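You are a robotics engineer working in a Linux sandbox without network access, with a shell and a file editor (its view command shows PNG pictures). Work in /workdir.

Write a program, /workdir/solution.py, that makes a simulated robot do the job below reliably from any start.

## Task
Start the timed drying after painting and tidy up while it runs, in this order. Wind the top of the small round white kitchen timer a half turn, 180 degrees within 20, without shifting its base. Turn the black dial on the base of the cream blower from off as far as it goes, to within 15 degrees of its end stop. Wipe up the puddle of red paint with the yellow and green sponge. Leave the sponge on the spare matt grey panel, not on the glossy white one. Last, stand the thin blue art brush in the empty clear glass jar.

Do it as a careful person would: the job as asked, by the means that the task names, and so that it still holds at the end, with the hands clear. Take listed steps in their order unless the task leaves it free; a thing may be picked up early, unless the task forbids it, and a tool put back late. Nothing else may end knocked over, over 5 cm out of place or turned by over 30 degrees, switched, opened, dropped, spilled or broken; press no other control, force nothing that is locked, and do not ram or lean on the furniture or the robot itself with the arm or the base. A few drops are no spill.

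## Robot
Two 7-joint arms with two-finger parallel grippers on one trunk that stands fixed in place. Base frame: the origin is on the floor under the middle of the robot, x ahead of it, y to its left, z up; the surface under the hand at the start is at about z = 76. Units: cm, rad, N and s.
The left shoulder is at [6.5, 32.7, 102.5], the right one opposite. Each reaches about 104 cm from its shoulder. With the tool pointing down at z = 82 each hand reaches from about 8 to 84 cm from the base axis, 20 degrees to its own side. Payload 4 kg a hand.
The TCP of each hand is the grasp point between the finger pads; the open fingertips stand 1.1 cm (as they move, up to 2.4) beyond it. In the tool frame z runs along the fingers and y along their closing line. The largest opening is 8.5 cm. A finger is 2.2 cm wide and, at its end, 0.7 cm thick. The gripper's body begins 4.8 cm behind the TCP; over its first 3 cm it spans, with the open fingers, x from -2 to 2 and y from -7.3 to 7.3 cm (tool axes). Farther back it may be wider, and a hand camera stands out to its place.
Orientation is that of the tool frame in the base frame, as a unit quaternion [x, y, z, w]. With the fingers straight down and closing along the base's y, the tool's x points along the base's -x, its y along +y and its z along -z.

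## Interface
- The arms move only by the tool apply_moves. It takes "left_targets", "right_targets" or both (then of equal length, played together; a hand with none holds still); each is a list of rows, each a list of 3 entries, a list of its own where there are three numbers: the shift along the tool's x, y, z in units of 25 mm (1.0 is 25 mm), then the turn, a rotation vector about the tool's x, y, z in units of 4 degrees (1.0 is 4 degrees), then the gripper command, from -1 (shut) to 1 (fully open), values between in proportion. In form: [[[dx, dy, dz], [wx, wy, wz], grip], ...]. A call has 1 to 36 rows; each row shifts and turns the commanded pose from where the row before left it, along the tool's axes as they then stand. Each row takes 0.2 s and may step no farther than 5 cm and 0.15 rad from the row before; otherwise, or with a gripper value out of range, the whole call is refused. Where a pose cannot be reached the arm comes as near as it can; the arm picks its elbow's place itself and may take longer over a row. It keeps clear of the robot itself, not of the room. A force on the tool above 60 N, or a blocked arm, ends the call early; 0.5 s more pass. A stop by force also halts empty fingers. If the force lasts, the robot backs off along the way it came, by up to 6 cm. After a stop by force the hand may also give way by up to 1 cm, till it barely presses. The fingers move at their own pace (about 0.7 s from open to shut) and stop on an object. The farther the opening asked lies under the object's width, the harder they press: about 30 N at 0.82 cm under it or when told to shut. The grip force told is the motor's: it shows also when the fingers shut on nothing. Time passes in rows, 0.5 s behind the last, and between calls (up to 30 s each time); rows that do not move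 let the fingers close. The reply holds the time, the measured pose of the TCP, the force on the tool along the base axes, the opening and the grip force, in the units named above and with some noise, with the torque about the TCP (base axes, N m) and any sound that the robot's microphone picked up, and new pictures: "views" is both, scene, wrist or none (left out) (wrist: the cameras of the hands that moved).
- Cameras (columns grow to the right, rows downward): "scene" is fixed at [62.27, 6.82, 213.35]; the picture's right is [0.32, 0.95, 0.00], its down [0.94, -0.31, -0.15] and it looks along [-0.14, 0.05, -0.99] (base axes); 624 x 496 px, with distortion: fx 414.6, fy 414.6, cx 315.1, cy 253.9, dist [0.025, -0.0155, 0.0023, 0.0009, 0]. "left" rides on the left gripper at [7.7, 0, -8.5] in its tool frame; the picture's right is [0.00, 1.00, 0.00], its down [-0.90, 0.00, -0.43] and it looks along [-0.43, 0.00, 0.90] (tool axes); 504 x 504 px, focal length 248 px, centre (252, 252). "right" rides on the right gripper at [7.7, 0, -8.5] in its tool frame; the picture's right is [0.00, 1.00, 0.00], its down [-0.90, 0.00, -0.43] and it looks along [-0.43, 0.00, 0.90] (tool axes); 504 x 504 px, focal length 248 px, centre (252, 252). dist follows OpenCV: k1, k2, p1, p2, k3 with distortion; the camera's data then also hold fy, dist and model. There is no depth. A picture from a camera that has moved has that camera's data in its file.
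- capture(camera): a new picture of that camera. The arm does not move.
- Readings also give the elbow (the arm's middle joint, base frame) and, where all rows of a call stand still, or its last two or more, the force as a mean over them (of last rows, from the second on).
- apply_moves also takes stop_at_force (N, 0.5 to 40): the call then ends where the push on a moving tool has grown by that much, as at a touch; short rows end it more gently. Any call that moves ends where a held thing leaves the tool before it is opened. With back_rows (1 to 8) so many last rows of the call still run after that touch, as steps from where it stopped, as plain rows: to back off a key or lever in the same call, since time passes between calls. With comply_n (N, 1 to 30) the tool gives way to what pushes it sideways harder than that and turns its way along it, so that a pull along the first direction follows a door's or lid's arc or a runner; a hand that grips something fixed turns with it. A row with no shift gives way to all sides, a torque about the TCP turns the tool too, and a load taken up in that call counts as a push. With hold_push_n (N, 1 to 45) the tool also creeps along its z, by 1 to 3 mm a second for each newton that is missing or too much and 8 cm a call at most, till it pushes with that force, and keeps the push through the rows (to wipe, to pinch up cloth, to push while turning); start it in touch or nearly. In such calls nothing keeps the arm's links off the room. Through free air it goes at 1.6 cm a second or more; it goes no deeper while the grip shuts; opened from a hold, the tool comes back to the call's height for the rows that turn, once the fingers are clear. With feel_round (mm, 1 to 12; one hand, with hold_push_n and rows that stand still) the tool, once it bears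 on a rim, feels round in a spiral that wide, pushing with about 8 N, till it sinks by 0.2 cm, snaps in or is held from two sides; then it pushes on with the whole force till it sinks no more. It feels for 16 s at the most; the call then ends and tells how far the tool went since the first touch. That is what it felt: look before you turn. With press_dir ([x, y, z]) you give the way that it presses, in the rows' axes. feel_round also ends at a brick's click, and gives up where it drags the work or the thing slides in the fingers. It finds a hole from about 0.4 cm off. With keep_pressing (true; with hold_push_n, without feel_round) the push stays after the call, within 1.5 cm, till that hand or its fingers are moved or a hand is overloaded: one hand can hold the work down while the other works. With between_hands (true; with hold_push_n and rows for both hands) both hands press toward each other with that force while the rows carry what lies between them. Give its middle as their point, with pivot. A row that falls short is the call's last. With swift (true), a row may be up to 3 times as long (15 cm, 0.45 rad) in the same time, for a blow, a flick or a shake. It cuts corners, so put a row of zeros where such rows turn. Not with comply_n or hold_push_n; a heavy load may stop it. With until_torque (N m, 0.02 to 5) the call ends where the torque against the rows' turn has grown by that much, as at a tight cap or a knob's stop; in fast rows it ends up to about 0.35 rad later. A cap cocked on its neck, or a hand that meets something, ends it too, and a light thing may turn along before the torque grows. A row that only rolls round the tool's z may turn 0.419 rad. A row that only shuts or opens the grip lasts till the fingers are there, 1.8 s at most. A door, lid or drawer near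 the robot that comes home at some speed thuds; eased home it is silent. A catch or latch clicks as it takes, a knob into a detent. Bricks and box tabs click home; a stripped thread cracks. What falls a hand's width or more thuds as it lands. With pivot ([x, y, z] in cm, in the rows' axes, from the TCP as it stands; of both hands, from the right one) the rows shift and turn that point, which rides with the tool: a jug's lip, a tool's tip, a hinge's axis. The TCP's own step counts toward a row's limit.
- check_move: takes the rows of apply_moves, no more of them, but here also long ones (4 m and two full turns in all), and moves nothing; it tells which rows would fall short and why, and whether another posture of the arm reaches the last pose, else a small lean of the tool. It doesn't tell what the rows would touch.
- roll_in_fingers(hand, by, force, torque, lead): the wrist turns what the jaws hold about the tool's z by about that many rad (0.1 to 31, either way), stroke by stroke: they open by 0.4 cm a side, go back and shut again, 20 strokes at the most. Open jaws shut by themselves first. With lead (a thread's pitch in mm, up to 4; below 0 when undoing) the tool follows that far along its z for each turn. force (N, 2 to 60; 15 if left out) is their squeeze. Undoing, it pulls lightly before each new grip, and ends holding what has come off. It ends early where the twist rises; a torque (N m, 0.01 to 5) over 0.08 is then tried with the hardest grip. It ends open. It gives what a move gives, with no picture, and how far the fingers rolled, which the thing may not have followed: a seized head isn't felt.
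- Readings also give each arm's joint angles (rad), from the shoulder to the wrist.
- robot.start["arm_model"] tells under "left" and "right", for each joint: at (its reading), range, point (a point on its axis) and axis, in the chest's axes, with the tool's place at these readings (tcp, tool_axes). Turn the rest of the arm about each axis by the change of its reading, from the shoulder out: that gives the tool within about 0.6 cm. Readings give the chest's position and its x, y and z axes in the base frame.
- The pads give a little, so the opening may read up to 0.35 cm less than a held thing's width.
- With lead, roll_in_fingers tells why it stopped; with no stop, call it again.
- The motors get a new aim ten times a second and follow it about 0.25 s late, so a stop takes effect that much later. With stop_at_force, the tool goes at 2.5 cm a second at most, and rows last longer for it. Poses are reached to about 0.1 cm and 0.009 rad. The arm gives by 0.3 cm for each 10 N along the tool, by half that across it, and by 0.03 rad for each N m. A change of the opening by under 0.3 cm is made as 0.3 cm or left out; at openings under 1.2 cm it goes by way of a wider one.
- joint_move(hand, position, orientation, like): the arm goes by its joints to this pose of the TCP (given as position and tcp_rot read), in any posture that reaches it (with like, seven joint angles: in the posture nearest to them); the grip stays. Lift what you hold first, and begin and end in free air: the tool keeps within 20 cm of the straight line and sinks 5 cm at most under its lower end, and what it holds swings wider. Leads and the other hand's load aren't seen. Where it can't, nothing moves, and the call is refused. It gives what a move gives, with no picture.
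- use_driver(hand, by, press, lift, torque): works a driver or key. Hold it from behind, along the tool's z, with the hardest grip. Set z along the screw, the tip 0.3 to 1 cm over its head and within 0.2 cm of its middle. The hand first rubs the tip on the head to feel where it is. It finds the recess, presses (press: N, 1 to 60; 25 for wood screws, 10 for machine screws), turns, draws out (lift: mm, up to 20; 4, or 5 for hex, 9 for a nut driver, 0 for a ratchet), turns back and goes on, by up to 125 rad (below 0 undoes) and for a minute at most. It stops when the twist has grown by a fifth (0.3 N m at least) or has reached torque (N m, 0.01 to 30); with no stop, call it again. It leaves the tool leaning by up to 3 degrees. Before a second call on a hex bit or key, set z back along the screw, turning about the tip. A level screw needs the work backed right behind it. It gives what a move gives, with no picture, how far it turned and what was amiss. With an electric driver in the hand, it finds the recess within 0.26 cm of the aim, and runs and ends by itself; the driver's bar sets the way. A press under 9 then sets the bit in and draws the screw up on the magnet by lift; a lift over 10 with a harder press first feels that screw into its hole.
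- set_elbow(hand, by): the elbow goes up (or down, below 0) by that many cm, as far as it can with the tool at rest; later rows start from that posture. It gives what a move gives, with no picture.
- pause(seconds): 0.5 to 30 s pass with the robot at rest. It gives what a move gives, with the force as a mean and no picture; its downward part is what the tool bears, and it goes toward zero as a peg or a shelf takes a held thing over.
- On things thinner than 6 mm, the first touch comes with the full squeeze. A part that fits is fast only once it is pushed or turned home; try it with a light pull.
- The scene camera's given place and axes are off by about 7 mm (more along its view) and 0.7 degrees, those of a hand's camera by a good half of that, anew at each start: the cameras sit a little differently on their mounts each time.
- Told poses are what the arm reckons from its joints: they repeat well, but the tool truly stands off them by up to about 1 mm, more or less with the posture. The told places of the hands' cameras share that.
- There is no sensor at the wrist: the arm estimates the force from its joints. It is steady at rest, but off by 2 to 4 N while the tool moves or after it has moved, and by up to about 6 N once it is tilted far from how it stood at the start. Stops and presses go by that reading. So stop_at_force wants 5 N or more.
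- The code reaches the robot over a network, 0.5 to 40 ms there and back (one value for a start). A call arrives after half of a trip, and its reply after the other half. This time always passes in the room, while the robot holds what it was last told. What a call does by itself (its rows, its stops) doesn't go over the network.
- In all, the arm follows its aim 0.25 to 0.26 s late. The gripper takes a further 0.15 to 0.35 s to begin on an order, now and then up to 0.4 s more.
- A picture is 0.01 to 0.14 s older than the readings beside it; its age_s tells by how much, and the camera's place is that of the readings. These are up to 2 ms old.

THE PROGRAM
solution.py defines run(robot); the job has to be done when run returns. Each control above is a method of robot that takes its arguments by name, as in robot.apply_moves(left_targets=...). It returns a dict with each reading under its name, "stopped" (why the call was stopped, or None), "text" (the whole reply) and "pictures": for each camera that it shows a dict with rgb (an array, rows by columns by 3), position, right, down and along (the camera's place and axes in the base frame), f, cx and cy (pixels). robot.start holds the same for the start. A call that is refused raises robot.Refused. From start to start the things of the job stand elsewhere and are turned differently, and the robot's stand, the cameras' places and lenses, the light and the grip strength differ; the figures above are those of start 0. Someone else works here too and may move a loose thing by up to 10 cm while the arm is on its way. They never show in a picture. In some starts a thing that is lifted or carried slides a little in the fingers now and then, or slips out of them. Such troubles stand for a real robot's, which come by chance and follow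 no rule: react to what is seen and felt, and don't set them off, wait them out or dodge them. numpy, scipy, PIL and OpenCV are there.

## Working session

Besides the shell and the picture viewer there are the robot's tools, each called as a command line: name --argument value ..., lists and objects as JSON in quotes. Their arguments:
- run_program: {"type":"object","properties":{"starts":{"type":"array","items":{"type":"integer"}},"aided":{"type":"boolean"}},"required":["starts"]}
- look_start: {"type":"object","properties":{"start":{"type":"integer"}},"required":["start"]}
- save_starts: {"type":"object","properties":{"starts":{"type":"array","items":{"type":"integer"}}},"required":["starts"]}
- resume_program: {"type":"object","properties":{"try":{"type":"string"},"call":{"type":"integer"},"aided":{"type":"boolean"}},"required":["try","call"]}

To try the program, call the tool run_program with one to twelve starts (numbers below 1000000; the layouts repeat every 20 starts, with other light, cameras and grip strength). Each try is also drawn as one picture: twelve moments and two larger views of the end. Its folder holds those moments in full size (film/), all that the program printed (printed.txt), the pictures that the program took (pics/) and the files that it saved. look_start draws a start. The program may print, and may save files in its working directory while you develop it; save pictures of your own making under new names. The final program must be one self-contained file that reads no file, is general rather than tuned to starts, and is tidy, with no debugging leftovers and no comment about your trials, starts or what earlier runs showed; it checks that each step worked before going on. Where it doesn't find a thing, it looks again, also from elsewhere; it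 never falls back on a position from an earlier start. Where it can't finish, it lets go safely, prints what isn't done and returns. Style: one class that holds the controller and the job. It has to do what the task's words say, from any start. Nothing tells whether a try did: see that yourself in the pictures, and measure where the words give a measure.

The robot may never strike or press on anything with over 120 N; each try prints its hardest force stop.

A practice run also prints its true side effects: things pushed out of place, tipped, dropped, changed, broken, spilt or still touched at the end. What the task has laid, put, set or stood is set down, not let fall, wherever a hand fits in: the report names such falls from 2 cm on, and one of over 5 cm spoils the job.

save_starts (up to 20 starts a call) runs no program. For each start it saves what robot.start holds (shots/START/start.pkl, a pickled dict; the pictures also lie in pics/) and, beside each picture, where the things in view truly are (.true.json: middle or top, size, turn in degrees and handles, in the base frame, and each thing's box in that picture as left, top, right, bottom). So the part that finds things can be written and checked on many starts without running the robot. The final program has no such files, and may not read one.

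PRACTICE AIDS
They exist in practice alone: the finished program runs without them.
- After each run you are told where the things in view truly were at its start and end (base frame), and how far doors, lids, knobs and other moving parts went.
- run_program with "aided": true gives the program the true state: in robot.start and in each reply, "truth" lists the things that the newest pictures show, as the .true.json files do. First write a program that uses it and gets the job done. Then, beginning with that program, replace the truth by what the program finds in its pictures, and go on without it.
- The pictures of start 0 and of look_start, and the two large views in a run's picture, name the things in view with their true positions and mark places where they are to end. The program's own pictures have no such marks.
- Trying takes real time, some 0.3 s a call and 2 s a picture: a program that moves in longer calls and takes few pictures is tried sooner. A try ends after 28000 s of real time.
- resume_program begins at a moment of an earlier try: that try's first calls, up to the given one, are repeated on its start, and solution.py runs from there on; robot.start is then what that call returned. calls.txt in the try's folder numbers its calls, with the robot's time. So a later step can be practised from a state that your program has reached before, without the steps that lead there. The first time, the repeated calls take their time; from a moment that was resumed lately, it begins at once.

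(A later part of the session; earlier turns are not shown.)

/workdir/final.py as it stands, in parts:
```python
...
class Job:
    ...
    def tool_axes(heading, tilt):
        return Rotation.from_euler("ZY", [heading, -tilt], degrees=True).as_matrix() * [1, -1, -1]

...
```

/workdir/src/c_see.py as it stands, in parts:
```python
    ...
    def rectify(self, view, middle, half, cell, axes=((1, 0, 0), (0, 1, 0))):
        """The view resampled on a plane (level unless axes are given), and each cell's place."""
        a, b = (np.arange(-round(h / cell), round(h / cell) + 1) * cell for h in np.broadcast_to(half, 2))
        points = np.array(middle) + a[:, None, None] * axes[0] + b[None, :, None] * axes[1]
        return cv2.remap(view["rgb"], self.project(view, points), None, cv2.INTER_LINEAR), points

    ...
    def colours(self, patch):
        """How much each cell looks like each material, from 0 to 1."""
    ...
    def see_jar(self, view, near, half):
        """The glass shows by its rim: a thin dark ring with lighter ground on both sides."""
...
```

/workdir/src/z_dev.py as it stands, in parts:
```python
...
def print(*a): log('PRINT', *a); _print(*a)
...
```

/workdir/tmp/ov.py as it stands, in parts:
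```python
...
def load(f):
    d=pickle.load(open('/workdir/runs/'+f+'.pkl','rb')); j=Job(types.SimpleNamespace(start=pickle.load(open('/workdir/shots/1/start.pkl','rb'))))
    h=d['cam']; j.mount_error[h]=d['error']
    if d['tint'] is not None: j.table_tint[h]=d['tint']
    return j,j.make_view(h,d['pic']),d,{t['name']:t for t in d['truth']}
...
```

```bash
cd /workdir && sed -n 275,308p src/d_job.py; cat tmp/ed.py tmp/pk.py tmp/ov.py; sed 's/  */ /g' runs/009_start1/log.txt | sed -n '/STEP stand_brush/,$p' | cut -c1-210
```

```text
        hand = self.plan_sponge(self.find("sponge"))[0]
        self.travel(hand, self.level(puddle["place"], 24) - [3, 0, 0], 0, 8)
        view = self.look(hand)
        puddle = self.spot("puddle", view, puddle["place"], 12) or puddle
        if "jar" in self.known:
            self.spot("jar", view, self.known["jar"]["place"], 12)
        obstacles, paint = self.obstacles(view, puddle), puddle["outline"]
        hand = self.take_sponge()
        for _ in range(4):
            heading, (a, b, c, d) = self.plan_wipe(hand, paint, obstacles)
            self.carry_sponge(hand, a, heading)
            idle = self.force(hand)[2]
            self.move(hand, a + 0.5 * UP, step=1.5, rest=0)
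            for depth in (0.35, 0.55, 0.75):
                self.move(hand, a - depth * UP, step=0.4, pressing=True, rest=2)
                if self.force(hand)[2] - idle > 5:
                    break
            path = [corner - depth * UP for corner in (b, c, d, a, b, d, c, a)]
            self.check(self.move(hand, *path, step=1.8, pressing=True), "the wipe was cut short")
            self.lift(hand, CARRY_GAP + depth)
            view = self.carry_sponge(hand, puddle["place"] - 7.5 * self.direction(heading), heading)
            paint = self.paint_left(view, puddle)
            if len(paint) == 0:
                return
        raise RuntimeError("some paint is still on the table")

    def paint_left(self, view, puddle):
        """The places where red still shows on the table, in and round the puddle's outline."""
        patch, points = self.rectify(view, puddle["place"], 10, 0.2)
        near = cv2.fillConvexPoly(np.zeros(patch.shape[:2], np.uint8),
                                  np.int32((puddle["outline"] - points[0, 0])[:, 1::-1] / 0.2), 1)
        red = np.uint8(self.colours(patch)["red"] > 0.1) & cv2.dilate(near, np.ones((15, 15)))
        return points[cv2.erode(red, np.ones((2, 2))) > 0]

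def ed(f,*pairs):
    s=open('/workdir/src/'+f).read()
    for a,b in zip(pairs[::2],pairs[1::2]):
        assert s.count(a)==1,(f,s.count(a),a)
        s=s.replace(a,b)
    open('/workdir/src/'+f,'w').write(s)
def fn(f,name,new):
    "replace a whole method"
    import re
    s=open('/workdir/src/'+f).read()
    m=re.search(r'(    @staticmethod\n)?    def %s\(.*?\n(?=\n(    (def |@static|# ---)|\ndef )|\n\Z)'%name,s,re.S); assert m,name
    s=s[:m.start()]+new.strip('\n')+'\n'+s[m.end():] if new else s[:m.start()]+s[m.end()+1:]
    open('/workdir/src/'+f,'w').write(s)
import cv2,sys,pickle,numpy as np
out,cols,sc=sys.argv[1],int(sys.argv[2]),float(sys.argv[3]); ims=[]
for f in sys.argv[4:]:
    i=np.ascontiguousarray(pickle.load(open('runs/'+f+'.pkl','rb'))['pic']['rgb'][...,::-1]); i=cv2.resize(i,(int(i.shape[1]*504/i.shape[0]*sc),int(504*sc)),interpolation=cv2.INTER_CUBIC if sc>1 else cv2.INTER_AREA)
    cv2.putText(i,f,(4,14),0,0.45,(0,255,255),1); ims.append(i)
while len(ims)%cols: ims.append(ims[0]*0)
cv2.imwrite(out,np.vstack([np.hstack(ims[k:k+cols]) for k in range(0,len(ims),cols)]))
import sys,pickle,types
exec(open('/workdir/final.py').read())
np.set_printoptions(precision=2,suppress=True,linewidth=170)
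def load(f):
    d=pickle.load(open('/workdir/runs/'+f+'.pkl','rb')); j=Job(types.SimpleNamespace(start=pickle.load(open('/workdir/shots/1/start.pkl','rb'))))
    h=d['cam']; j.mount_error[h]=d['error']
    if d['tint'] is not None: j.table_tint[h]=d['tint']
    return j,j.make_view(h,d['pic']),d,{t['name']:t for t in d['truth']}
def draw(j,v,im,P,c,k,off=(0,0),closed=False):
    cv2.polylines(im,[np.int32((j.project(v,np.array(P))-off+0.5)*k*16)],closed,c,1,cv2.LINE_AA,4)
def circ(c,r): return np.array([c+r*Job.direction(a) for a in range(0,361,6)])
if __name__=='__main__':
  ims=[]
  for f in sys.argv[1:]:
    j,v,d,T=load(f); p,R=d['pose']; print(d['error'],R.T@(v['position']-p))
    im=cv2.resize(np.ascontiguousarray(d['pic']['rgb'][190:390,120:390,::-1]),None,fx=3.4,fy=3.4,interpolation=cv2.INTER_CUBIC)
    for s in(1,-1): draw(j,v,im,np.array([[-1.1,4.26,-1.6],[-1.1,4.26,1.],[1.05,4.26,1.],[1.05,4.96,1.],[1.05,4.96,0.5]])*[1,s,1]@R.T+p,(0,0,255),3.4,(120,190))
    c=np.array(T['dial']['centre']); c[2]=81.4; draw(j,v,im,circ(c,3.05),(0,255,0),3.4,(120,190))
    t=j.see_timer(v,c,3); print(t['place']-c); draw(j,v,im,circ(t['place'],3.0),(255,0,0),3.4,(120,190))
    ims.append(im)
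  cv2.imwrite('tmp/v.png',np.vstack([np.hstack(ims[:2]),np.hstack(ims[2:])]))
STEP stand_brush 216.0
 t=219.7 l n=15 p=[31.12 50.21 91.49] h=-92.0 t=8.1 F=[-0.5, -0.2, 1.5] Tz=0.19 w=8.47 g=0.0 
 t=221.2 l n=1 p=[31.12 50.2 91.5 ] h=-92.0 t=8.0 F=[-0.6, -0.3, 1.6] Tz=0.2 w=3.51 g=0.0 
 LOOK v35 left {'dial': 177.8, 'blower dial': 74.4} 
 SPOT brush v35 [30.86 50.53] s=1.32 h=-92 err [ 0.06 -0.07]
 t=222.8 l n=5 p=[30.78 48.62 82.98] h=-91.6 t=8.1 F=[-1.9, -0.4, 2.2] Tz=0.09 w=3.51 g=0.0 
 LOOK v36 left {'dial': 177.6, 'blower dial': 74.4} 
 SPOT brush v36 [30.83 50.59] s=1.40 h=-92 err [ 0.03 -0.01]
 t=223.6 l n=1 p=[30.81 48.94 83. ] h=-91.5 t=7.7 F=[-1.6, -1.5, 0.5] Tz=0.05 w=3.51 g=0.1 
 t=226.4 l n=11 p=[30.79 48.05 78.6 ] h=-92.1 t=8.0 F=[1.3, -0.3, 2.0] Tz=0.12 w=3.51 g=0.1 {'stop_at_force': 6} 
 LOOK v37 left {'dial': 177.3, 'blower dial': 74.4} 
 SPOT brush v37 [30.8 50.61] s=1.18 h=-92 err [-0. 0.01]
 t=227.4 l n=2 p=[30.74 48.23 78.62] h=-92.1 t=8.0 F=[0.2, -0.4, 1.1] Tz=0.1 w=3.51 g=0.1 
 t=228.7 l n=1 p=[30.74 48.23 78.62] h=-91.6 t=8.1 F=[0.5, 0.9, 1.6] Tz=0.07 w=0.93 g=40.6 
 t=229.9 l n=3 p=[30.65 48.16 82.55] h=-92.0 t=7.9 F=[-0.1, -0.1, 0.3] Tz=0.04 w=0.93 g=41.1 
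 t=234.2 l n=16 p=[ 41.47 33.9 102.99] h=-75.2 t=76.0 F=[0.1, 1.8, 5.3] Tz=0.17 w=0.93 g=40.7 
 t=241.3 r n=32 p=[ 24.99 21.38 103.93] h=-135.0 t=-19.8 F=[0.6, -2.1, -0.8] Tz=0.22 w=8.51 g=0.0 
 LOOK v38 right {'dial': 175.8, 'blower dial': 74.4} 
 SPOT jar v38 [40.15 35.7 ] s=0.47 h=0 err [-0.35 -0.6 ]
 WATCH (array([-13.46, -0. , 0.88]), array([0.99, 0. , 0.1 ])) ('err', array([ 0.02, -0.14, -0.09]))
 t=247.1 l n=8 p=[40.42 34.56 91.6 ] h=-74.6 t=73.8 F=[1.5, 1.4, 5.0] Tz=-0.13 w=0.93 g=40.6 {'stop_at_force': 8} 
 t=248.6 l n=5 p=[40.48 34.63 89.77] h=-75.1 t=73.7 F=[1.9, 1.4, 3.7] Tz=0.0 w=0.93 g=40.5 {'stop_at_force': 6} 
 LOOK v39 right {'dial': 175.0, 'blower dial': 74.4} 
 SPOT jar v39 None 
 WATCH None 
 t=250.7 l n=7 p=[ 40.43 34.66 102.31] h=-75.0 t=74.1 F=[0.4, 2.7, 1.7] Tz=0.07 w=0.93 g=41.7 
 t=252.4 l n=2 p=[ 40.92 32.84 102.63] h=-75.1 t=73.7 F=[-1.5, 1.0, 2.2] Tz=0.25 w=0.93 g=41.4 
 t=253.5 r n=2 p=[ 24.66 20.11 103.99] h=-135.0 t=-19.9 F=[0.3, -1.4, -0.9] Tz=0.07 w=8.51 g=0.0 
 LOOK v40 right {'dial': 174.6, 'blower dial': 74.4} 
 SPOT jar v40 [40.15 35.7 ] s=0.42 h=0 err [-0.35 -0.6 ]
 WATCH (array([-13.45, -0. , 0.88]), array([0.99, 0. , 0.1 ])) ('err', array([ 0.07, -0.22, -0.04]))
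 t=259.0 l n=8 p=[40.5 34.67 91.7 ] h=-75.1 t=73.7 F=[1.6, 1.6, 5.3] Tz=-0.03 w=0.93 g=41.2 {'stop_at_force': 8} 
 t=260.6 l n=5 p=[40.38 34.69 89.81] h=-75.2 t=74.0 F=[1.3, 1.9, 2.9] Tz=-0.03 w=0.93 g=40.9 {'stop_at_force': 6} 
 LOOK v41 right {'dial': 173.9, 'blower dial': 74.4} 
 SPOT jar v41 None 
 WATCH None 
 t=262.6 l n=7 p=[ 40.31 34.69 102.26] h=-75.1 t=73.9 F=[0.8, 1.8, 1.9] Tz=0.03 w=0.93 g=40.8 
 t=264.1 l n=2 p=[ 40.91 32.89 102.72] h=-74.6 t=74.0 F=[0.0, 3.2, 2.1] Tz=0.07 w=0.93 g=40.3 
 t=265.1 r n=2 p=[ 24.56 20.18 104.08] h=-135.0 t=-20.1 F=[-0.2, -1.3, -0.2] Tz=-0.01 w=8.51 g=0.1 
 LOOK v42 right {'dial': 173.4, 'blower dial': 74.4} 
 SPOT jar v42 [40.15 35.55] s=0.42 h=0 err [-0.35 -0.75]
 WATCH (array([-13.45, 0. , 0.88]), array([0.99, 0. , 0.1 ])) ('err', array([ 0.07, -0.2 , -0.03]))
 t=270.7 l n=8 p=[40.45 34.5 91.66] h=-75.1 t=74.0 F=[1.1, 1.5, 3.9] Tz=0.0 w=0.93 g=40.7 {'stop_at_force': 8} 
 t=272.2 l n=5 p=[40.39 34.58 89.75] h=-75.1 t=74.0 F=[1.4, 2.4, 4.2] Tz=0.06 w=0.93 g=40.9 {'stop_at_force': 6} 
 LOOK v43 right {'dial': 172.7, 'blower dial': 74.4} 
 SPOT jar v43 None 
 WATCH None 
 t=274.2 l n=7 p=[ 40.41 34.56 102.22] h=-75.1 t=73.9 F=[1.4, 0.9, 1.3] Tz=-0.1 w=0.93 g=41.3 
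PRINT stand_brush: the brush doesn't go into the jar
 t=275.2 r n=2 p=[ 24.56 20.18 104.07] h=-135.0 t=-20.1 F=[0.0, -1.2, -0.3] Tz=0.0 w=8.51 g=0.0 
 t=282.1 r n=32 p=[ 42.14 -35.99 112.33] h=0.2 t=0.2 F=[-1.0, -0.3, -1.0] Tz=0.07 w=8.51 g=0.0 
 t=283.1 l n=2 p=[ 40.47 34.59 103.58] h=-74.6 t=74.0 F=[0.8, 0.9, 1.5] Tz=0.0 w=0.93 g=39.9 
 t=286.8 l n=16 p=[30.63 48.12 82.53] h=-91.9 t=8.2 F=[0.7, 0.4, -0.6] Tz=0.1 w=0.93 g=40.9 
 t=289.3 l n=9 p=[30.72 48.23 78.59] h=-91.8 t=7.9 F=[-0.5, -0.6, 3.0] Tz=0.13 w=0.93 g=40.8 {'stop_at_force': 6} stopped in row 9 (left hand): the force on the tool changed by as much as was asked; the command
 t=290.4 l n=1 p=[30.73 48.23 78.6 ] h=-91.8 t=7.9 F=[-0.4, -0.6, 2.8] Tz=0.12 w=3.89 g=0.1 
 t=292.2 l n=6 p=[30.68 48.24 90.59] h=-91.9 t=7.8 F=[0.2, -0.7, 1.3] Tz=-0.01 w=3.89 g=0.1 
 t=295.7 l n=15 p=[ 42.04 36.04 112.01] h=0.0 t=0.1 F=[-0.5, -0.1, 0.3] Tz=0.16 w=3.89 g=0.1 
 t=297.1 l n=1 p=[ 42.03 36.05 112.02] h=0.0 t=0.1 F=[-0.4, 0.0, 0.2] Tz=0.15 w=8.51 g=0.2 
 t=298.0 l n=2 p=[ 42.03 36.05 112.02] h=0.0 t=0.1 F=[-0.4, 0.0, 0.2] Tz=0.15 w=8.51 g=0.1 
 t=298.9 r n=2 p=[ 42. -35.99 112.01] h=0.2 t=-0.2 F=[0.9, -1.4, -2.0] Tz=0.16 w=8.51 g=0.0 
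 t=299.9 l n=2 p=[ 42.05 35.91 112.02] h=0.0 t=0.1 F=[-0.7, 0.3, 0.5] Tz=0.08 w=8.51 g=0.0 
 LOOK v44 left {'dial': 169.9, 'blower dial': 74.4} 
 SPOT brush v44 [31.04 50.45] s=0.70 h=-93 err [0.24 0.35]
 t=301.1 l n=2 p=[ 41.95 35.99 111.96] h=0.0 t=-0.3 F=[0.0, 0.3, 1.4] Tz=0.11 w=8.51 g=0.1 
 t=304.7 l n=15 p=[31.02 49.9 91.46] h=-92.6 t=8.1 F=[-0.4, 1.0, 2.0] Tz=0.14 w=8.51 g=0.0 
 t=306.2 l n=1 p=[31.02 49.89 91.46] h=-92.6 t=8.1 F=[-0.4, 1.0, 2.1] Tz=0.13 w=3.51 g=0.0 
 LOOK v45 left {'dial': 169.3, 'blower dial': 74.4} 
 SPOT brush v45 [30.81 49.97] s=1.35 h=-92 err [ 0.01 -0.13]
 t=307.8 l n=5 p=[30.75 48.15 82.99] h=-92.6 t=7.8 F=[-1.0, 0.8, 2.6] Tz=0.26 w=3.51 g=0.0 
 LOOK v46 left {'dial': 169.1, 'blower dial': 74.4} 
 SPOT brush v46 [30.82 50.04] s=1.41 h=-93 err [ 0.02 -0.06]
 t=308.6 l n=1 p=[30.81 48.25 83.01] h=-92.6 t=7.8 F=[-0.7, -0.2, 3.1] Tz=0.14 w=3.51 g=0.1 
 t=311.1 l n=10 p=[30.64 47.58 78.58] h=-92.1 t=8.2 F=[-0.5, 0.9, 2.3] Tz=0.1 w=3.51 g=0.1 {'stop_at_force': 6} 
 LOOK v47 left {'dial': 168.8, 'blower dial': 74.4} 
 SPOT brush v47 [30.79 50.03] s=1.18 h=-92 err [-0.01 -0.07]
 t=312.2 l n=2 p=[30.67 47.67 78.63] h=-92.5 t=8.1 F=[1.4, 1.8, 2.5] Tz=-0.01 w=3.51 g=0.0 
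 t=313.5 l n=1 p=[30.67 47.67 78.63] h=-92.5 t=8.1 F=[1.3, 1.8, 2.6] Tz=-0.01 w=0.93 g=40.9 
 t=314.6 l n=3 p=[30.68 47.7 82.64] h=-92.5 t=8.1 F=[0.1, -0.4, -0.2] Tz=0.17 w=0.93 g=40.7 
 t=318.8 l n=16 p=[ 41.08 32.5 102.83] h=-74.9 t=75.9 F=[1.6, 2.2, 4.5] Tz=-0.12 w=0.93 g=41.1 
 t=325.8 r n=32 p=[ 24.86 20.09 104.05] h=-135.1 t=-20.2 F=[0.0, -1.9, -0.9] Tz=0.06 w=8.51 g=0.0 
 LOOK v48 right {'dial': 167.3, 'blower dial': 74.4} 
 SPOT jar v48 [40.15 35.7 ] s=0.43 h=0 err [-0.35 -0.6 ]
 WATCH (array([ 3.06, -0. , 2.61]), array([-0.99, 0. , -0.11])) ('err', array([-0.37, 1.61, -5.09]))
 t=332.3 l n=24 p=[41.07 32.38 93.61] h=-74.8 t=-74.3 F=[1.0, -1.5, 2.3] Tz=0.07 w=0.93 g=41.1 
 SWING left (array([ 41.02, 32.47, 107.5 ]), np.float64(-75.0), np.float64(-105.75308436353558))
PRINT stand_brush: it found no way there; nothing moved
 t=333.2 r n=2 p=[ 24.87 20.06 104.04] h=-134.7 t=-20.1 F=[0.2, -2.0, -0.8] Tz=0.05 w=8.51 g=0.0 
 t=340.2 r n=32 p=[ 42. -35.99 111.86] h=-0.2 t=-0.1 F=[0.2, -1.4, -0.9] Tz=0.13 w=8.51 g=0.1 
 t=341.7 l n=5 p=[ 41.03 32.42 103.56] h=-74.7 t=-74.4 F=[1.8, 0.9, 2.4] Tz=0.47 w=0.93 g=40.8 
 t=346.2 l n=18 p=[30.72 47.57 82.48] h=-92.3 t=8.1 F=[-0.7, -0.2, 1.7] Tz=0.1 w=0.93 g=41.0 
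 t=348.5 l n=9 p=[30.78 47.59 78.61] h=-92.8 t=8.0 F=[-0.1, 0.5, 3.1] Tz=0.15 w=0.93 g=40.6 {'stop_at_force': 6} 
 t=349.6 l n=1 p=[30.78 47.59 78.6 ] h=-92.8 t=8.0 F=[-0.1, 0.4, 1.7] Tz=0.15 w=3.92 g=0.0 
 t=351.4 l n=6 p=[30.81 47.65 90.62] h=-92.3 t=8.0 F=[1.1, 0.6, 0.8] Tz=0.14 w=3.89 g=0.1 
 t=355.0 l n=15 p=[ 42.03 35.96 111.91] h=0.1 t=-0.1 F=[0.5, 0.9, 1.2] Tz=0.15 w=3.89 g=0.0 
 t=356.3 l n=1 p=[ 42.02 35.96 111.91] h=0.1 t=-0.1 F=[0.5, 0.9, 1.2] Tz=0.16 w=8.51 g=0.0 
 t=357.2 l n=2 p=[ 42.09 36.02 112.01] h=0.1 t=-0.1 F=[-1.3, -0.3, 0.1] Tz=0.11 w=8.51 g=0.1 
 t=358.2 r n=2 p=[ 42.06 -36.05 111.96] h=-0.1 t=-0.1 F=[0.0, -1.4, -1.1] Tz=0.12 w=8.51 g=0.1 
 t=359.1 l n=2 p=[ 41.95 36.01 112.03] h=0.1 t=-0.1 F=[-1.8, 2.0, -0.6] Tz=0.08 w=8.51 g=0.1 
 LOOK v49 left {'dial': 164.0, 'blower dial': 74.4} 
 SPOT brush v49 [31.17 50.33] s=0.72 h=-94 err [0.27 0.33]
 t=360.3 l n=2 p=[ 42.01 36.06 112. ] h=-0.5 t=0.3 F=[-1.0, 1.4, 0.5] Tz=0.09 w=8.51 g=0.0 
 t=364.0 l n=15 p=[31.03 49.75 91.52] h=-93.4 t=7.7 F=[0.0, 1.0, 0.7] Tz=0.06 w=8.51 g=0.0 
 t=365.7 l n=1 p=[31.03 49.73 91.53] h=-93.4 t=7.7 F=[-0.1, 1.1, 0.5] Tz=0.06 w=3.48 g=0.1 
 LOOK v50 left {'dial': 163.3, 'blower dial': 74.4} 
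 SPOT brush v50 [30.95 49.94] s=1.32 h=-93 err [ 0.05 -0.06]
 t=367.3 l n=5 p=[30.86 48.1 83.01] h=-92.9 t=7.8 F=[2.1, 0.9, 1.7] Tz=0.14 w=3.48 g=0.0 
 LOOK v51 left {'dial': 163.2, 'blower dial': 74.4} 
 SPOT brush v51 [30.91 49.95] s=1.41 h=-93 err [ 0.01 -0.05]
 t=368.1 l n=1 p=[30.85 48.3 83.02] h=-92.9 t=8.1 F=[0.2, 0.7, 1.0] Tz=0.27 w=3.48 g=0.0 
 t=370.9 l n=11 p=[30.78 47.52 78.61] h=-93.4 t=8.1 F=[-0.3, 0.9, 2.5] Tz=0.13 w=3.48 g=0.1 {'stop_at_force': 6} 
 LOOK v52 left {'dial': 162.8, 'blower dial': 74.4} 
 SPOT brush v52 [30.92 50.01] s=1.19 h=-93 err [0.02 0.01]
 t=371.9 l n=2 p=[30.78 47.52 78.52] h=-92.9 t=7.8 F=[-0.7, 0.6, 0.7] Tz=0.07 w=3.48 g=0.1 
 t=373.2 l n=1 p=[30.82 47.54 78.55] h=-92.9 t=7.8 F=[-0.9, 0.5, 0.0] Tz=0.09 w=0.93 g=40.8 
 t=374.3 l n=3 p=[30.79 47.63 82.57] h=-92.9 t=8.1 F=[0.3, 1.6, -0.2] Tz=0.02 w=0.93 g=41.3 
 t=378.6 l n=16 p=[ 41.1 32.48 102.96] h=-75.2 t=75.6 F=[1.2, 3.2, 4.3] Tz=0.03 w=0.93 g=40.9 
 t=385.6 r n=32 p=[ 24.36 20.17 104.1 ] h=-134.9 t=-20.4 F=[-0.9, -2.2, 0.0] Tz=0.0 w=8.51 g=0.1 
 LOOK v53 right {'dial': 161.4, 'blower dial': 74.4} 
 SPOT jar v53 [40. 36.15] s=0.42 h=0 err [-0.4 -0.65]
 WATCH (array([ 3.08, -0. , 2.44]), array([-1. , 0. , -0.09])) ('err', array([-0.4 , 1.52, -5.19]))
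 t=393.3 l n=24 p=[40.82 32.87 93.69] h=-75.0 t=-75.1 F=[1.1, -0.4, 2.1] Tz=0.24 w=0.93 g=40.9 
 SWING left (array([ 40.84, 33.03, 107.5 ]), np.float64(-75.0), np.float64(-107.06790213122892))
PRINT stand_brush: it found no way there; nothing moved
 t=394.2 r n=2 p=[ 24.37 20.16 104.1 ] h=-134.9 t=-19.9 F=[-0.7, -2.5, -0.1] Tz=0.02 w=8.51 g=0.2 
 t=401.2 r n=32 p=[ 41.96 -36.07 111.92] h=-0.2 t=-0.1 F=[-0.6, -0.5, -1.9] Tz=0.02 w=8.51 g=0.2 
 t=402.7 l n=5 p=[ 40.77 32.85 103.53] h=-75.0 t=-75.1 F=[1.1, -0.5, 0.3] Tz=0.21 w=0.93 g=40.8 
 t=407.2 l n=18 p=[30.68 47.62 82.58] h=-92.8 t=7.8 F=[0.1, -0.3, 0.2] Tz=0.14 w=0.93 g=40.5 
 t=409.7 l n=10 p=[30.81 47.6 78.6 ] h=-92.9 t=8.1 F=[0.4, 1.6, 3.8] Tz=0.12 w=0.93 g=40.8 {'stop_at_force': 6} 
 t=411.1 l n=1 p=[30.82 47.6 78.59] h=-92.9 t=8.1 F=[0.1, 1.7, 3.1] Tz=0.12 w=3.89 g=0.0 
 t=412.8 l n=6 p=[30.85 47.6 90.63] h=-92.9 t=8.1 F=[-0.6, -0.6, 0.5] Tz=0.09 w=3.89 g=0.1 
 t=416.4 l n=15 p=[ 42.18 35.9 111.9 ] h=-0.0 t=-0.2 F=[-0.9, -0.1, 0.0] Tz=0.04 w=3.89 g=0.0 
 t=417.7 l n=1 p=[ 42.1 35.85 111.9 ] h=-0.0 t=-0.2 F=[-0.5, 0.8, 0.7] Tz=0.05 w=8.51 g=0.1 
 t=418.6 l n=2 p=[ 42.01 36.06 112. ] h=-0.0 t=-0.2 F=[-0.2, 0.4, 0.4] Tz=0.07 w=8.51 g=0.0 
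 t=419.6 r n=2 p=[ 42.04 -35.99 112. ] h=0.3 t=-0.1 F=[-0.5, -2.2, -2.3] Tz=0.24 w=8.51 g=0.0 
 t=420.5 l n=2 p=[ 42.01 36.02 111.96] h=-0.0 t=0.2 F=[-0.7, 0.7, 1.5] Tz=0.07 w=8.51 g=0.0 
 LOOK v54 left {'dial': 157.9, 'blower dial': 74.4} 
 SPOT brush v54 [31.21 50.29] s=0.72 h=-93 err [0.21 0.39]
 t=421.7 l n=2 p=[ 42.02 36.02 111.96] h=-0.0 t=0.2 F=[-0.7, 0.7, 1.5] Tz=0.08 w=8.51 g=0.1 
 t=425.3 l n=15 p=[31.03 49.69 91.57] h=-93.6 t=8.1 F=[0.1, 0.0, 0.8] Tz=0.15 w=8.51 g=0.1 
 t=426.6 l n=1 p=[31.05 49.64 91.54] h=-93.6 t=8.1 F=[0.2, -0.4, 1.1] Tz=0.16 w=3.55 g=0.1 
 LOOK v55 left {'dial': 157.2, 'blower dial': 74.4} 
 SPOT brush v55 [31.01 49.73] s=1.32 h=-93 err [ 0.01 -0.17]
 t=428.2 l n=5 p=[30.89 47.94 83.06] h=-92.7 t=8.0 F=[-1.5, 1.3, 0.8] Tz=-0.05 w=3.55 g=0.1 
 LOOK v56 left {'dial': 157.1, 'blower dial': 74.4} 
 SPOT brush v56 [31.01 49.81] s=1.42 h=-93 err [ 0.01 -0.09]
 t=429.1 l n=1 p=[30.96 48.05 82.95] h=-92.9 t=7.8 F=[-0.6, 0.4, 0.5] Tz=0.07 w=3.55 g=0.0 
 t=431.6 l n=10 p=[30.9 47.4 78.62] h=-93.1 t=7.9 F=[-0.5, 1.8, 1.5] Tz=0.21 w=3.55 g=0.0 {'stop_at_force': 6} 
 LOOK v57 left {'dial': 156.8, 'blower dial': 74.4} 
 SPOT brush v57 [30.97 49.85] s=1.19 h=-93 err [-0.03 -0.05]
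 t=432.6 l n=2 p=[30.89 47.41 78.63] h=-92.9 t=8.2 F=[0.7, 1.0, 0.5] Tz=0.13 w=3.55 g=0.0 
 t=433.9 l n=1 p=[30.82 47.41 78.55] h=-92.9 t=8.2 F=[1.0, 1.1, -0.2] Tz=0.03 w=0.93 g=40.9 
 t=435.1 l n=3 p=[30.9 47.46 82.55] h=-93.4 t=7.9 F=[-0.6, 0.1, 1.7] Tz=0.14 w=0.93 g=41.0 
 t=439.2 l n=16 p=[ 40.75 33.16 103.1 ] h=-74.9 t=76.2 F=[0.6, 1.3, 2.3] Tz=0.17 w=0.93 g=40.5 
 t=446.2 r n=32 p=[ 24.61 20.65 104.03] h=-135.1 t=-20.1 F=[0.4, -2.5, -1.3] Tz=0.12 w=8.51 g=0.0 
 LOOK v58 right {'dial': 155.3, 'blower dial': 74.4} 
 SPOT jar v58 [40. 36.6] s=0.43 h=0 err [-0.3 -0.6]
 WATCH (array([ 2.52, -0. , 2.43]), array([-1. , 0. , -0.1])) ('err', array([-0.47, 1.71, -5.73]))
 t=454.7 l n=24 p=[40.84 33.45 93.06] h=-75.0 t=-78.7 F=[0.1, 1.3, 2.4] Tz=0.14 w=0.93 g=40.9 
 SWING left (array([ 40.79, 33.67, 107.5 ]), np.float64(-75.0), np.float64(-106.36385361833098))
PRINT stand_brush: it found no way there; nothing moved
 t=455.6 r n=2 p=[ 24.62 20.62 104.04] h=-135.2 t=-20.0 F=[-1.3, -2.3, 0.7] Tz=0.01 w=8.51 g=0.1 
 t=462.6 r n=32 p=[ 42.16 -35.92 112.11] h=0.1 t=0.1 F=[0.0, -1.1, 0.1] Tz=0.18 w=8.51 g=0.0 
 t=464.3 l n=6 p=[ 40.82 33.54 103.5 ] h=-75.4 t=-78.4 F=[0.7, -0.4, 1.3] Tz=0.25 w=0.93 g=40.8 
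 t=468.9 l n=19 p=[30.79 47.45 82.55] h=-93.1 t=7.8 F=[-1.3, -1.2, 1.4] Tz=0.12 w=0.93 g=40.9 
 t=471.3 l n=9 p=[30.89 47.52 78.55] h=-93.5 t=7.7 F=[-1.3, 2.4, 3.3] Tz=0.27 w=0.93 g=40.8 {'stop_at_force': 6} 
 t=472.6 l n=1 p=[30.9 47.52 78.55] h=-93.5 t=7.8 F=[-1.1, 1.7, 2.5] Tz=0.2 w=3.89 g=0.0 
 t=474.3 l n=6 p=[30.88 47.54 90.56] h=-93.1 t=8.1 F=[0.5, 0.0, 3.2] Tz=0.07 w=3.89 g=0.0 
 t=477.9 l n=15 p=[ 42.13 35.99 111.89] h=0.1 t=-0.3 F=[0.0, 0.8, 1.3] Tz=0.11 w=3.89 g=0.1 
 t=479.3 l n=1 p=[ 42.12 36. 111.92] h=0.1 t=-0.2 F=[-1.1, 1.5, 0.8] Tz=0.09 w=8.51 g=0.1 
END stand_brush False 479.3 cpu 6.1 wound 193.0 dialled 82.0
PRINT Not done: stand the brush in the jar
```

```bash
cd /workdir && python tmp/pk.py tmp/m.png 3 1.0 009_start1/v38 009_start1/v39 009_start1/v41 009_start1/v42 009_start1/v43 009_start1/v25 && echo ok
```

```text
ok
```

View /workdir/tmp/m.png

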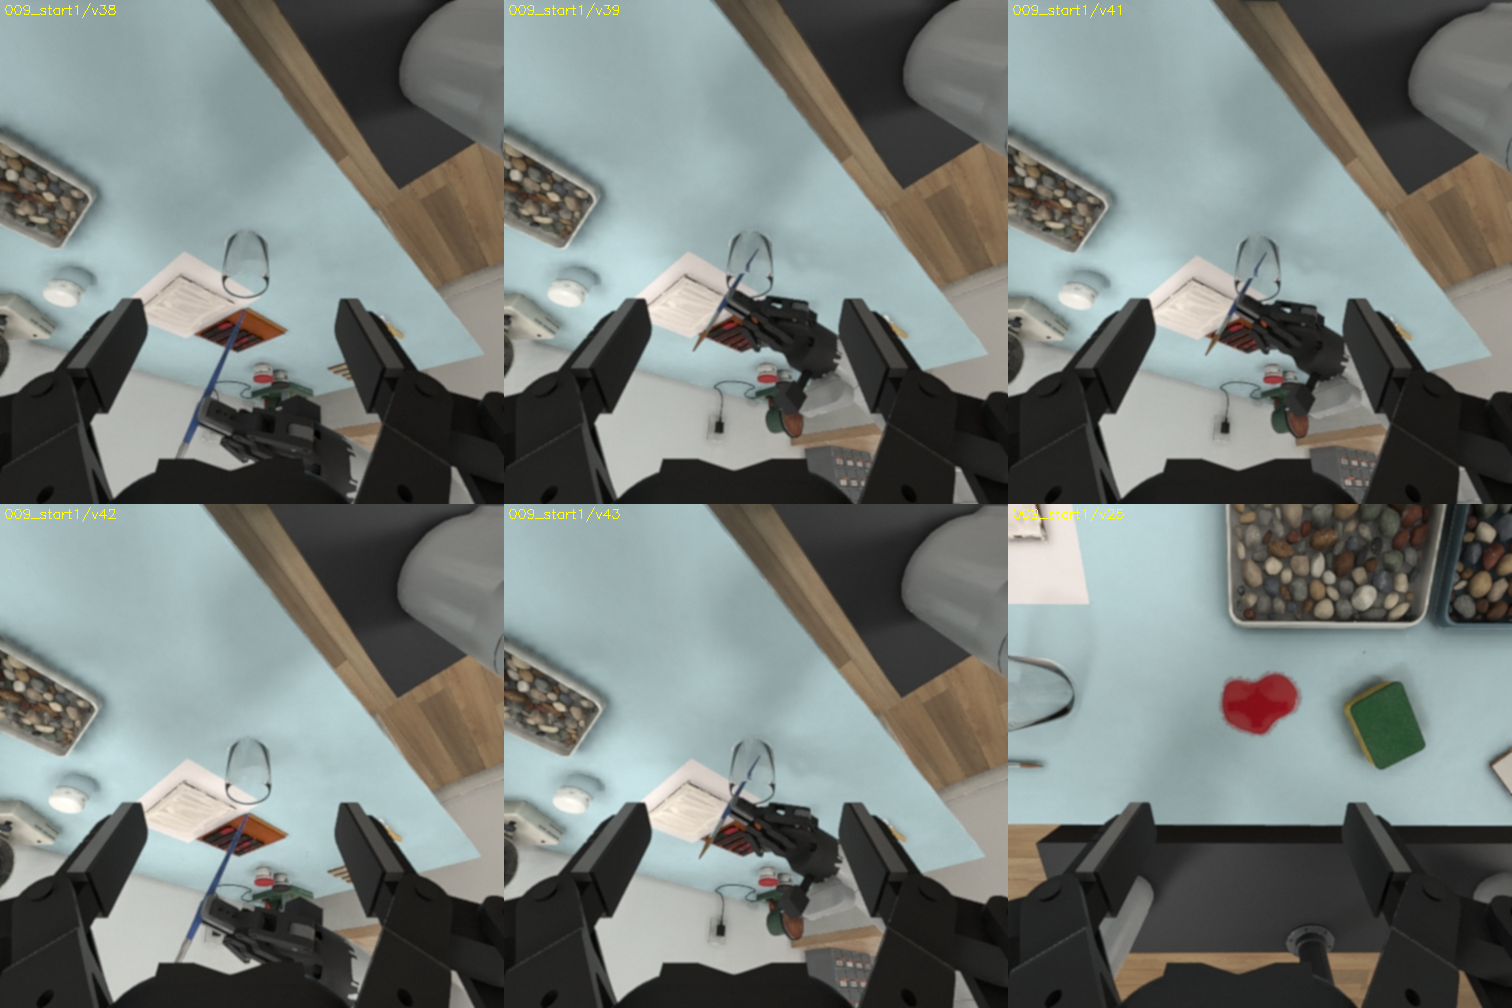

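```bash
cd /workdir && cat > tmp/t5.py <<'E'
import sys; sys.path.insert(0,'tmp')
from ov import *
ims=[]
for n in ('38','39','41','48','53','58'):
    j,v,d,T=load('009_start1/v'+n)
    c=np.array(T['rinsing jar']['centre']); print(n,T['rinsing jar'],T['art brush']['centre'])
    f=j.see_jar(v,c,13); print(f, f['place']-c, [round(float(j.see_jar(v,c+[a,b,0],1.5)['score']),2) for a,b in((0,0),(6,0),(-6,0),(0,6),(0,-6))])
    R=j.tool_axes(-75,74)
    patch,pts=j.rectify(v,np.array([40.5,35,93.]),(19,10),0.08,(R[:,0]*-1,R[:,2]))
    b=j.colours(cv2.blur(patch,(2,2)))['blue']
    ims.append(np.vstack([np.uint8(np.clip(patch[...,::-1]*170,0,255)),np.uint8(np.dstack([b]*3)*255)]))
cv2.imwrite('tmp/v.png',np.hstack(ims))
E
python tmp/t5.py
```

```text
38 {'name': 'rinsing jar', 'centre': [40.5, 36.3, 80.7], 'size': [7.6, 7.5, 9.5], 'yaw': 165.0, 'tilt': 0, 'foot_top_z': [76.0, 85.5]} [41.8, 32.7, 100.4]
{'place': array([40.2, 35.7, 85.5]), 'score': np.float32(0.46113032)} [-0.3 -0.6  4.8] [0.46, 0.05, 0.05, 0.06, 0.14]
39 {'name': 'rinsing jar', 'centre': [40.5, 36.3, 80.7], 'size': [7.6, 7.5, 9.5], 'yaw': 165.0, 'tilt': 0, 'foot_top_z': [76.0, 85.5]} [40.8, 33.5, 87.1]
{'place': array([40.05, 35.7 , 85.5 ]), 'score': np.float32(0.21992135)} [-0.45 -0.6   4.8 ] [0.22, -0.01, 0.1, 0.09, 0.13]
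41 {'name': 'rinsing jar', 'centre': [40.5, 36.3, 80.7], 'size': [7.6, 7.5, 9.5], 'yaw': 165.0, 'tilt': 0, 'foot_top_z': [76.0, 85.5]} [40.6, 33.6, 87.1]
{'place': array([40.05, 35.55, 85.5 ]), 'score': np.float32(0.24955407)} [-0.45 -0.75  4.8 ] [0.25, 0.01, 0.1, 0.13, 0.15]
48 {'name': 'rinsing jar', 'centre': [40.5, 36.3, 80.7], 'size': [7.6, 7.5, 9.5], 'yaw': 165.0, 'tilt': 0, 'foot_top_z': [76.0, 85.5]} [41.3, 31.5, 99.7]
{'place': array([40.2, 35.7, 85.5]), 'score': np.float32(0.42268568)} [-0.3 -0.6  4.8] [0.42, 0.07, 0.05, 0.05, 0.12]
53 {'name': 'rinsing jar', 'centre': [40.4, 36.8, 80.7], 'size': [7.6, 7.5, 9.5], 'yaw': 164.0, 'tilt': 0, 'foot_top_z': [76.0, 85.5]} [41.3, 31.5, 99.9]
{'place': array([39.95, 36.2 , 85.5 ]), 'score': np.float32(0.4255825)} [-0.45 -0.6   4.8 ] [0.43, 0.1, 0.05, 0.06, 0.1]
58 {'name': 'rinsing jar', 'centre': [40.3, 37.2, 80.7], 'size': [7.6, 7.5, 9.5], 'yaw': 163.0, 'tilt': 0, 'foot_top_z': [76.0, 85.5]} [41.0, 32.2, 100.1]
{'place': array([40. , 36.6, 85.5]), 'score': np.float32(0.42793894)} [-0.3 -0.6  4.8] [0.43, 0.06, 0.06, 0.06, 0.08]
```

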